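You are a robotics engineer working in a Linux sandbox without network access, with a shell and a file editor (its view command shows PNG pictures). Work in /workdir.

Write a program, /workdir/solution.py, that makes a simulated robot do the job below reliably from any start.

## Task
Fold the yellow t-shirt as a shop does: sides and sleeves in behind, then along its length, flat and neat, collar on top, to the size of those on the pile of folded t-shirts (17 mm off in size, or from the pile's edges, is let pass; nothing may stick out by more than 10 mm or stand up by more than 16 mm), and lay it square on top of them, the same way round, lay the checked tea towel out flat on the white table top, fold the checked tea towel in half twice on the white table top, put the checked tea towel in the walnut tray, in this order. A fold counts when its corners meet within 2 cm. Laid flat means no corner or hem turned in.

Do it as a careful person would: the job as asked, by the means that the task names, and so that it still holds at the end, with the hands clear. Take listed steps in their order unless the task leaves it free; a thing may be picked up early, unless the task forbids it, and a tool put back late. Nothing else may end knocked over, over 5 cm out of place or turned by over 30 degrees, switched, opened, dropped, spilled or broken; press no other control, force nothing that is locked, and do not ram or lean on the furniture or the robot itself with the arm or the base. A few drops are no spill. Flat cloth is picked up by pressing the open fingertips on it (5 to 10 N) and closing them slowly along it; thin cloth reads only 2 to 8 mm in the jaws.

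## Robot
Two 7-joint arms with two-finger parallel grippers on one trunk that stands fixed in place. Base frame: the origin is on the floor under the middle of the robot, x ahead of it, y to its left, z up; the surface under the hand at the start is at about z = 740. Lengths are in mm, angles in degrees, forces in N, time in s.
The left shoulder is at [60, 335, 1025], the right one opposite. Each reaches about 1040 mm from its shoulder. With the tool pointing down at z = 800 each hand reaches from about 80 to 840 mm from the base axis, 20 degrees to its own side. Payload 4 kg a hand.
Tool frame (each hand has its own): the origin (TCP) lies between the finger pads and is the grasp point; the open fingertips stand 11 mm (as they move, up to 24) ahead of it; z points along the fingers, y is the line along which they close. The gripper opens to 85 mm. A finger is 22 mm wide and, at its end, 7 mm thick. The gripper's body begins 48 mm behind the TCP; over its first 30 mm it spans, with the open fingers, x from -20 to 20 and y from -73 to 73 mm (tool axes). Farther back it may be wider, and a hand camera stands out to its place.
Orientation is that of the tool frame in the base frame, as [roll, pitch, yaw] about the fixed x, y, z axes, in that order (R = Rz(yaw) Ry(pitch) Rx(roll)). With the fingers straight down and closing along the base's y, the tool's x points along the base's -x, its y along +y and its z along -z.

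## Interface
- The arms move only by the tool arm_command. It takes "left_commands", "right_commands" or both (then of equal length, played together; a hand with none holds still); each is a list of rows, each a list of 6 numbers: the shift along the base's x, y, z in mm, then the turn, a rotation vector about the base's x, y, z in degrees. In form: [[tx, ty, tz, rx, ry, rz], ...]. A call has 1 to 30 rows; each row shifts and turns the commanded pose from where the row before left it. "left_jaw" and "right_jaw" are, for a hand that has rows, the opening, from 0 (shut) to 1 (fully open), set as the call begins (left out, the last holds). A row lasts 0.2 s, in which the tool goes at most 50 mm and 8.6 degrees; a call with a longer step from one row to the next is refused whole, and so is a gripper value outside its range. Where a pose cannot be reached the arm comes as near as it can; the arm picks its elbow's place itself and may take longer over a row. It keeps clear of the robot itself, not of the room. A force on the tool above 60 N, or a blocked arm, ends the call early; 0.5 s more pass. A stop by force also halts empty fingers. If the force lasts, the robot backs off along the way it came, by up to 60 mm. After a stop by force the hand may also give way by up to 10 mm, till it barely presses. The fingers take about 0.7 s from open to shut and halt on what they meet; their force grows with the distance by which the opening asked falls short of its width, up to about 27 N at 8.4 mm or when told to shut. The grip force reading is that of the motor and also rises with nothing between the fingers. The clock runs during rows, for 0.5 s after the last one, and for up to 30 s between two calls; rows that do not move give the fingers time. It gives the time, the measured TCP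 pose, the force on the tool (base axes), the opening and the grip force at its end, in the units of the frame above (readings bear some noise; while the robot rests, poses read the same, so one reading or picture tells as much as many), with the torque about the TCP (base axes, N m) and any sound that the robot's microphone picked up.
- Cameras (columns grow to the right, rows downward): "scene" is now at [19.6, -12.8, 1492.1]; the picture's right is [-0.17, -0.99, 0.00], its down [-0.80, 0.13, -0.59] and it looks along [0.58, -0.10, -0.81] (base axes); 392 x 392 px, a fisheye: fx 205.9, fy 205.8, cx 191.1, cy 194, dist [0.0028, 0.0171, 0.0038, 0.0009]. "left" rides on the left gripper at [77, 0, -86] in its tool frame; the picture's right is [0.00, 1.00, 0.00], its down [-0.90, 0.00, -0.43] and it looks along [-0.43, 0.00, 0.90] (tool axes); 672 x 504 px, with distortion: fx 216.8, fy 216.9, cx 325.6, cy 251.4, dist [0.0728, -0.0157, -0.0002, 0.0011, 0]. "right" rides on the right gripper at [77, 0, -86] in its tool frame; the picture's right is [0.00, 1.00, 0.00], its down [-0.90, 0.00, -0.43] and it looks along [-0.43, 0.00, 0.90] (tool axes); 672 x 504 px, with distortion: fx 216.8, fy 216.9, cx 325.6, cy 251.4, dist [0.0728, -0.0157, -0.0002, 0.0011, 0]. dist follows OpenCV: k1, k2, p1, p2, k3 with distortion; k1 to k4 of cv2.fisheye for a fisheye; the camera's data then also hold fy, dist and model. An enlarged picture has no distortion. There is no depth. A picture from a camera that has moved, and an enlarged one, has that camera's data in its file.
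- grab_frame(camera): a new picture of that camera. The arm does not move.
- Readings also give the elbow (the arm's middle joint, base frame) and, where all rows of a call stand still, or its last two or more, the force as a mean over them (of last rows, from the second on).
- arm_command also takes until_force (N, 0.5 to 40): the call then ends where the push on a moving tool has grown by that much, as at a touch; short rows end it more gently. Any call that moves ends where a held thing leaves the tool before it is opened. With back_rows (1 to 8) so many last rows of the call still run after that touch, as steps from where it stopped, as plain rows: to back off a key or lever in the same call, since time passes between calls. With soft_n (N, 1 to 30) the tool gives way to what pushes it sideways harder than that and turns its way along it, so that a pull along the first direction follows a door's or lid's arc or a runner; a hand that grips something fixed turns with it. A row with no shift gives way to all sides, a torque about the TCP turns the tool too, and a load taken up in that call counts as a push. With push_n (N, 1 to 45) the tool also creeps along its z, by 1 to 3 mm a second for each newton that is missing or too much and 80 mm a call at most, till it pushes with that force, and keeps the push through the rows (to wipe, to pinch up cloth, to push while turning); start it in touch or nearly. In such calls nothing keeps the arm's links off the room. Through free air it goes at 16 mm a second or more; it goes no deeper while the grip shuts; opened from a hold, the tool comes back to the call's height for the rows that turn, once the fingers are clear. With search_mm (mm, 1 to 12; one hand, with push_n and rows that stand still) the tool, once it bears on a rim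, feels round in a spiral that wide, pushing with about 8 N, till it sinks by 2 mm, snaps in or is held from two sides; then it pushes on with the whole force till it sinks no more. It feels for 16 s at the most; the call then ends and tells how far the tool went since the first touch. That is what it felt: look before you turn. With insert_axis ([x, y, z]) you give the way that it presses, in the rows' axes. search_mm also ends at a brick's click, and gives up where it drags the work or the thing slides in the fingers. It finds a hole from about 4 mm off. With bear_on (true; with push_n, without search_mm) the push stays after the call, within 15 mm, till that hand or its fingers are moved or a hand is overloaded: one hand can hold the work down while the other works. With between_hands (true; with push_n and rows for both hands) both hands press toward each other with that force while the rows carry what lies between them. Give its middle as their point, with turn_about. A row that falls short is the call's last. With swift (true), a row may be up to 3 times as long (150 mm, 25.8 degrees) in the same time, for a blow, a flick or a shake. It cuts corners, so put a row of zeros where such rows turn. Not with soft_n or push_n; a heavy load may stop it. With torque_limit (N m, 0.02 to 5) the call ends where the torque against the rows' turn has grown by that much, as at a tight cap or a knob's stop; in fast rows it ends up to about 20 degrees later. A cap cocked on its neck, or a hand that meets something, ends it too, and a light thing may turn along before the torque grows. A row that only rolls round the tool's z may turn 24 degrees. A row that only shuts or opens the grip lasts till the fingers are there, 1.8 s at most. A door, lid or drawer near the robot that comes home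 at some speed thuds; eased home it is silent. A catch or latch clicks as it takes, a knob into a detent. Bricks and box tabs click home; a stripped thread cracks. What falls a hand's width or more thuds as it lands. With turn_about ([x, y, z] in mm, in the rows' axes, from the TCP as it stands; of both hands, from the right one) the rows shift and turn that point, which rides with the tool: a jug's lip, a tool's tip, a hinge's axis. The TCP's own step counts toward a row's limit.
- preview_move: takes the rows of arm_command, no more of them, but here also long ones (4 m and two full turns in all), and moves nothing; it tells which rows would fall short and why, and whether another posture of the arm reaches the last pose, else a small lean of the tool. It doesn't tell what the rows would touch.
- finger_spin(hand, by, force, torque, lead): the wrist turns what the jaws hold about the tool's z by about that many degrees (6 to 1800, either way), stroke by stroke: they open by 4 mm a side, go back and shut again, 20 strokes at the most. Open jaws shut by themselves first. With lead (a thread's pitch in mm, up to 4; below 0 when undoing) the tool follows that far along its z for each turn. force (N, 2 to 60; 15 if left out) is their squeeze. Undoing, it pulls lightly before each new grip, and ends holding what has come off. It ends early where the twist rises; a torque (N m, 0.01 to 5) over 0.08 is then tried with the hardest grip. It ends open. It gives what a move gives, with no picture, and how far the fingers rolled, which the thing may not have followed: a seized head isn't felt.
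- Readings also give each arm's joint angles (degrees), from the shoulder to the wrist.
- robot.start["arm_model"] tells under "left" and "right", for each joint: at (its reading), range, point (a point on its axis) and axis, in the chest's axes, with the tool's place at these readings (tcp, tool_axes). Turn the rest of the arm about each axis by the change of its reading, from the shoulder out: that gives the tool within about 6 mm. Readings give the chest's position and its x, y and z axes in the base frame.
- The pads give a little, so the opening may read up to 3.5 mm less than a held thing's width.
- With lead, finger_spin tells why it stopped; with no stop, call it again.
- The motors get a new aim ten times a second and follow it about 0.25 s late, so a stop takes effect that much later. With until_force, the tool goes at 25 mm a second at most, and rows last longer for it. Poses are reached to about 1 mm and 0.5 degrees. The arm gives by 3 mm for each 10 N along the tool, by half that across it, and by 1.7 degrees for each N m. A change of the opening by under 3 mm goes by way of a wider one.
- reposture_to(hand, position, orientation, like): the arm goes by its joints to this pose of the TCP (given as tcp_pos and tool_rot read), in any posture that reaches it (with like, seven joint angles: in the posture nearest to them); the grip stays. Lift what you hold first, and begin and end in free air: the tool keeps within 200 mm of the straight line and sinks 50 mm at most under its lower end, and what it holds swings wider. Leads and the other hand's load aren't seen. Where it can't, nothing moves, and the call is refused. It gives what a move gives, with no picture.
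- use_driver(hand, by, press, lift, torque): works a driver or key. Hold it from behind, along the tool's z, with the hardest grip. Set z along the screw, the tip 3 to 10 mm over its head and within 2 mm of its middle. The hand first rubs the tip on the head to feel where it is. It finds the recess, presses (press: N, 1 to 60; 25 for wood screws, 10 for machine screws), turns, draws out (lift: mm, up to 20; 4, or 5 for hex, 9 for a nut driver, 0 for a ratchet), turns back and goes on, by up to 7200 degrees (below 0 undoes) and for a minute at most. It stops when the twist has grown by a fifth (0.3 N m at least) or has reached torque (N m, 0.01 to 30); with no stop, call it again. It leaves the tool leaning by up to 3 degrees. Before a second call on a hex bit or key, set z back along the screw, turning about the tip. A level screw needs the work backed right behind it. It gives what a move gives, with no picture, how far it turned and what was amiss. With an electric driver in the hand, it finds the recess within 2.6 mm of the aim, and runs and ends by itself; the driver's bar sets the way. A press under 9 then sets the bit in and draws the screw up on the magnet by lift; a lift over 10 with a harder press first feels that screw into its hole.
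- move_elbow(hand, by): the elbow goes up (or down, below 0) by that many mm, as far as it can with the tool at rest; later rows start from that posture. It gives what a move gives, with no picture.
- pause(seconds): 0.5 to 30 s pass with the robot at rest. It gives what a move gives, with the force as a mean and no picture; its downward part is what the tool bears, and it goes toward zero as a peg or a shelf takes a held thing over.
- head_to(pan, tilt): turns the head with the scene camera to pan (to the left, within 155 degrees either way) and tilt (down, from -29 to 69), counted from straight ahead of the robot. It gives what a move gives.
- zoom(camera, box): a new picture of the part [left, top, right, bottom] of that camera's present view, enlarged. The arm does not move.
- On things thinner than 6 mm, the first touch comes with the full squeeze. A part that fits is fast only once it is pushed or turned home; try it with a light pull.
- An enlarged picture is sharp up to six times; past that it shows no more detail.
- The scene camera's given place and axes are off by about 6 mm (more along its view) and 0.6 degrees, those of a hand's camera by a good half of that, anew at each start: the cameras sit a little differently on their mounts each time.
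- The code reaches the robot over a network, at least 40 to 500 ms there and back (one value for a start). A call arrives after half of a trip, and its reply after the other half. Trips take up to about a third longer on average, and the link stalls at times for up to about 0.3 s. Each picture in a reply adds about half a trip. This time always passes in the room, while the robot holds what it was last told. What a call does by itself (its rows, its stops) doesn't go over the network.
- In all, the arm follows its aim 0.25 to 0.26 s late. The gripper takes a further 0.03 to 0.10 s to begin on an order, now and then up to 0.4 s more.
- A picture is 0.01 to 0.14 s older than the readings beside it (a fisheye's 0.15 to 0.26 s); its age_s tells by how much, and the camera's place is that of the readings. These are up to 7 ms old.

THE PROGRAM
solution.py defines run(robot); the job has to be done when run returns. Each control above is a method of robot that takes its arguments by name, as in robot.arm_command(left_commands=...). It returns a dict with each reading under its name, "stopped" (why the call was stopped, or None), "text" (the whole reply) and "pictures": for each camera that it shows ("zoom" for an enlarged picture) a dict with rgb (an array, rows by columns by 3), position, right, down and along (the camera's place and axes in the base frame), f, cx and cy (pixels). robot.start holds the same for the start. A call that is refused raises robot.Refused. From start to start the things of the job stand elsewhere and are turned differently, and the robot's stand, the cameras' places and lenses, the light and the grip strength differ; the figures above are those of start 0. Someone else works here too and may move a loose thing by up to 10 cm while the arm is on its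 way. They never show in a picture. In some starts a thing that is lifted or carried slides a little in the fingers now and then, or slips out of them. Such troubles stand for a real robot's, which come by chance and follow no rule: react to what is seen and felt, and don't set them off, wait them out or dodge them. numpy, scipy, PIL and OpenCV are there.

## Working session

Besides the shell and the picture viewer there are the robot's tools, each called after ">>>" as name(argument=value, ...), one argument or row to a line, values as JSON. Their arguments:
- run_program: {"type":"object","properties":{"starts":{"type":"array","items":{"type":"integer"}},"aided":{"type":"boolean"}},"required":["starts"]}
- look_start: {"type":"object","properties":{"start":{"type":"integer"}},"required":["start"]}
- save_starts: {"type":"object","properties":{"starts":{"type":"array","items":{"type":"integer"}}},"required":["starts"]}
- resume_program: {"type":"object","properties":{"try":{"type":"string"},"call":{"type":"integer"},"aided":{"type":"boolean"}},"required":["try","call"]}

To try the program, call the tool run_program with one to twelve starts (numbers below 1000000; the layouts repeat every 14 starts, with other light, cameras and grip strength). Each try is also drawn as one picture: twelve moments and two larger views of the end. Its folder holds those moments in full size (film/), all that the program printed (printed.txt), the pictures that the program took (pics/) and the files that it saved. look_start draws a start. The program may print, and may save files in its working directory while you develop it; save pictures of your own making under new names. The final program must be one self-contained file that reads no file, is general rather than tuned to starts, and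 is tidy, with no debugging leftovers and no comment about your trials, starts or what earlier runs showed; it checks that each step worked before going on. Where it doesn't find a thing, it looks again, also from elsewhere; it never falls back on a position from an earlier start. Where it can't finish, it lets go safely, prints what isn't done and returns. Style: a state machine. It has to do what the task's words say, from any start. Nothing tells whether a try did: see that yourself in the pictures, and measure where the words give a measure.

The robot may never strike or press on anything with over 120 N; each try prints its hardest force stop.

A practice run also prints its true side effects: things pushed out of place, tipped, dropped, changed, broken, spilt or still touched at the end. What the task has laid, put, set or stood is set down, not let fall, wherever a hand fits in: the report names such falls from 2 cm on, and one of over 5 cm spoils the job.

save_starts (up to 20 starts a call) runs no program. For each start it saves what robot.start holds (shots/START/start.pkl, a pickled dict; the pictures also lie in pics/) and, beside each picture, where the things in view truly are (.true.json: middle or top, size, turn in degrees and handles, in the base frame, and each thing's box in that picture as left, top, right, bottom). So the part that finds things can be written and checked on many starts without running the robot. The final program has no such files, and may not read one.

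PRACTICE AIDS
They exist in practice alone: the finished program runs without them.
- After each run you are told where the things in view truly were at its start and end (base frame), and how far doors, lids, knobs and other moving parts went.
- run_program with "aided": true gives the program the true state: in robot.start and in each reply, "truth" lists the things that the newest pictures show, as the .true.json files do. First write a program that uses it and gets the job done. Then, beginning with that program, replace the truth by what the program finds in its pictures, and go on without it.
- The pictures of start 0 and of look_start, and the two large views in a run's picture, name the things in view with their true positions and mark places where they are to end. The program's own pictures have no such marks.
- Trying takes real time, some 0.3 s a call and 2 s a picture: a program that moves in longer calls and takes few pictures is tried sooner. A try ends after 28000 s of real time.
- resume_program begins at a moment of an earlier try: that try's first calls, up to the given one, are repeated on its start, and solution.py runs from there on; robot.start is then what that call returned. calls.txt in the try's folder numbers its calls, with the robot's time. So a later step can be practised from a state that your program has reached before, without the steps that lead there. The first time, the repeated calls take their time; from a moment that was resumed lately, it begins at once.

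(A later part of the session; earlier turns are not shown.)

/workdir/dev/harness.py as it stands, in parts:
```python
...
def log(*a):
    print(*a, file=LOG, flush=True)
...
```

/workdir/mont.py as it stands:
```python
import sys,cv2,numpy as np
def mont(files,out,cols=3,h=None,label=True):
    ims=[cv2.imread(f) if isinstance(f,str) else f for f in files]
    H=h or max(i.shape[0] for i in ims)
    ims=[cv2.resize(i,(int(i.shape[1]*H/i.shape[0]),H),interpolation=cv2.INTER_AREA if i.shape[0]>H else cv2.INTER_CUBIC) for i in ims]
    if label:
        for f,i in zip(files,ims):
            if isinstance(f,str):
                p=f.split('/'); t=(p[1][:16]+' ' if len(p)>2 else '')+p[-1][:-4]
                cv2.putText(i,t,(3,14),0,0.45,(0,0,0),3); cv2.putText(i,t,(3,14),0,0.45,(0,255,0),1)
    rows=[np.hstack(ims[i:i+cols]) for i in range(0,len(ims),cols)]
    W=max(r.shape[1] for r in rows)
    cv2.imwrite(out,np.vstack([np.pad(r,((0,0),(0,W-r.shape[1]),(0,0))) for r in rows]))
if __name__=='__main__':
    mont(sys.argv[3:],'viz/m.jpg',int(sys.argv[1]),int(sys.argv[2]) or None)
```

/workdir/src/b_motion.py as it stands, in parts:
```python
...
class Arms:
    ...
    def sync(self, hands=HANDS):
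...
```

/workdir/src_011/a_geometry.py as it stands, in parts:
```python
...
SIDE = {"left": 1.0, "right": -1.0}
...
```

View /workdir/viz/m.jpg

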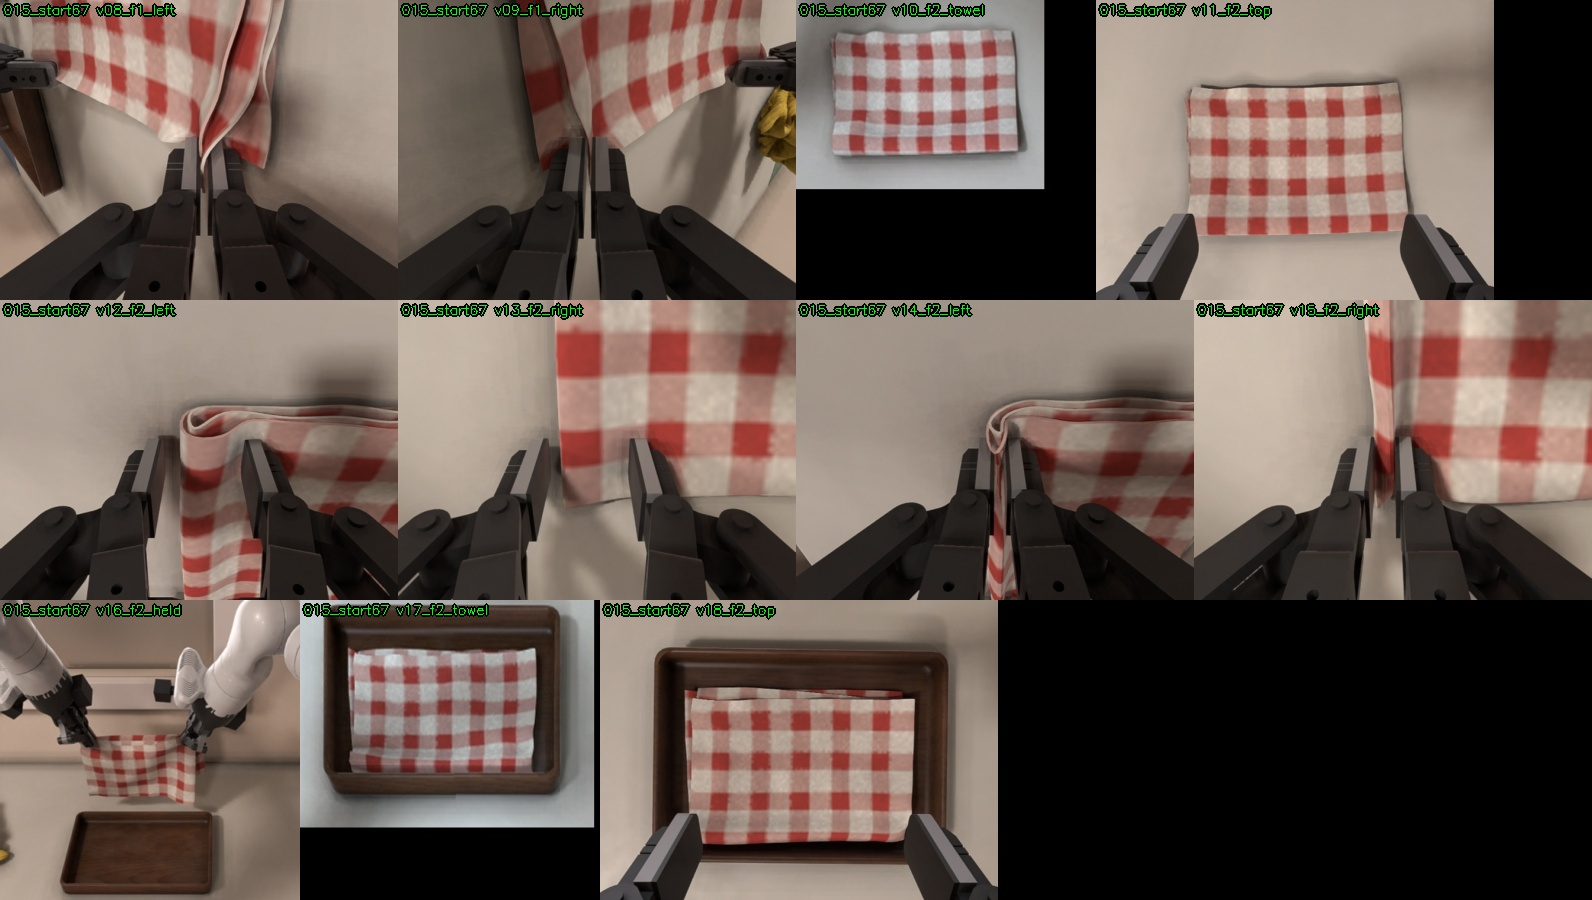

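```bash
cd /workdir
python3 - <<'E'
import glob,re,ast,numpy as np
for d in sorted(glob.glob('runs/01[01]_*')):
    last=None; st=None; pre=None
    for l in open(d+'/log.txt'):
        if l.startswith('STATE'): 
            st=l.split()[1]
            if st=='halve_towel': pre=last
        if l.startswith('   T checke'):
            last=ast.literal_eval(l[12:])
            if st=='quarter_towel' and pre:
                c=np.array(pre['own_corners']); e=np.array(last['own_corners']); n=np.linalg.norm
                print(d[5:], pre['lies_open'], 'sides',(n(c-np.roll(c,-1,0),axis=1)-[294,436,294,436]).round(), 'diag',round(n(c[0]-c[2])-n(c[1]-c[3])), '->', e[0]-e[3], e[1]-e[2]); pre=None
E
ls runs/011_start63/v*.jpg | wc -l; python3 mont.py 5 300 runs/011_start63/v*.jpg; grep -E "^(NOTE|SPAN|PIC|SETB)" runs/011_start63/log.txt | tr '\n' ' ' | sed 's/PIC/\nPIC/g'
```

```text
010_start43 0.99 sides [-3. -8. -2. -5.] diag 3 -> [-4 -1  4] [-7 -6 20]
010_start45 0.97 sides [-32. -38. -24.  -8.] diag 60 -> [ 75 -50 -14] [82 14 -9]
010_start48 0.97 sides [ -2.   1.  -2. -13.] diag 6 -> [-7 -5  3] [-5 -4 -1]
010_start51 0.98 sides [-18.  -8. -13. -10.] diag 19 -> [-25  13   2] [-18  27   6]
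011_start55 0.81 sides [-76. -23. -50.  -5.] diag -33 -> [-5  7  0] [25 95  4]
011_start58 0.86 sides [-69. -12. -63. -17.] diag 7 -> [56  2 -1] [69 55 -3]
011_start67 0.88 sides [ -2. -80. -13. -14.] diag 42 -> [-21 -13 -19] [  3 -53   0]
011_start69 0.73 sides [-145.  -26.  -75.  -21.] diag -13 -> [11 14  7] [18 94 14]
011_start72 0.95 sides [-27. -36.  -8.  -8.] diag 20 -> [ 26 -14  -4] [45  9  7]
011_start77 0.93 sides [-19. -41.  -5. -43.] diag -8 -> [-7 46  2] [16  4 -4]
011_start83 0.96 sides [ -5. -38.  -5.  -6.] diag -10 -> [-3  1  2] [-3  9 13]
011_start86 0.88 sides [ -5. -35. -16. -26.] diag -24 -> [-16 -28  -8] [-14   2  -2]
011_start91 0.93 sides [-34. -52. -14. -19.] diag 29 -> [-43  19   0] [-46  22  20]
011_start95 0.95 sides [-17. -21.   1.  -8.] diag 11 -> [-25 -36   2] [-24  -1   7]
9

PIC 1 call 27 NOTE trail [612, 451] 
PIC 2 call 40 NOTE lift False [[580, 408], [600, 10]] SPAN 401 
PIC 3 call 57 NOTE lift False [[638, 257], [767, -96]] SPAN 341 
PIC 4 call 78 NOTE lift False [[545, 330], [437, -85]] SPAN 428 
PIC 5 call 94 NOTE lift False [[631, 289], [769, -94]] SPAN 382 
PIC 6 call 110 NOTE trail [419, 322] 
PIC 7 call 127 NOTE lift True [[661, -8], [716, 272]] SPAN 249 
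PIC 8 call 150 NOTE lift True [[726, 292], [772, -48]] SPAN 298 
PIC 9 call 166 NOTE lift True [[660, 74], [558, 318]] SPAN 380 
```

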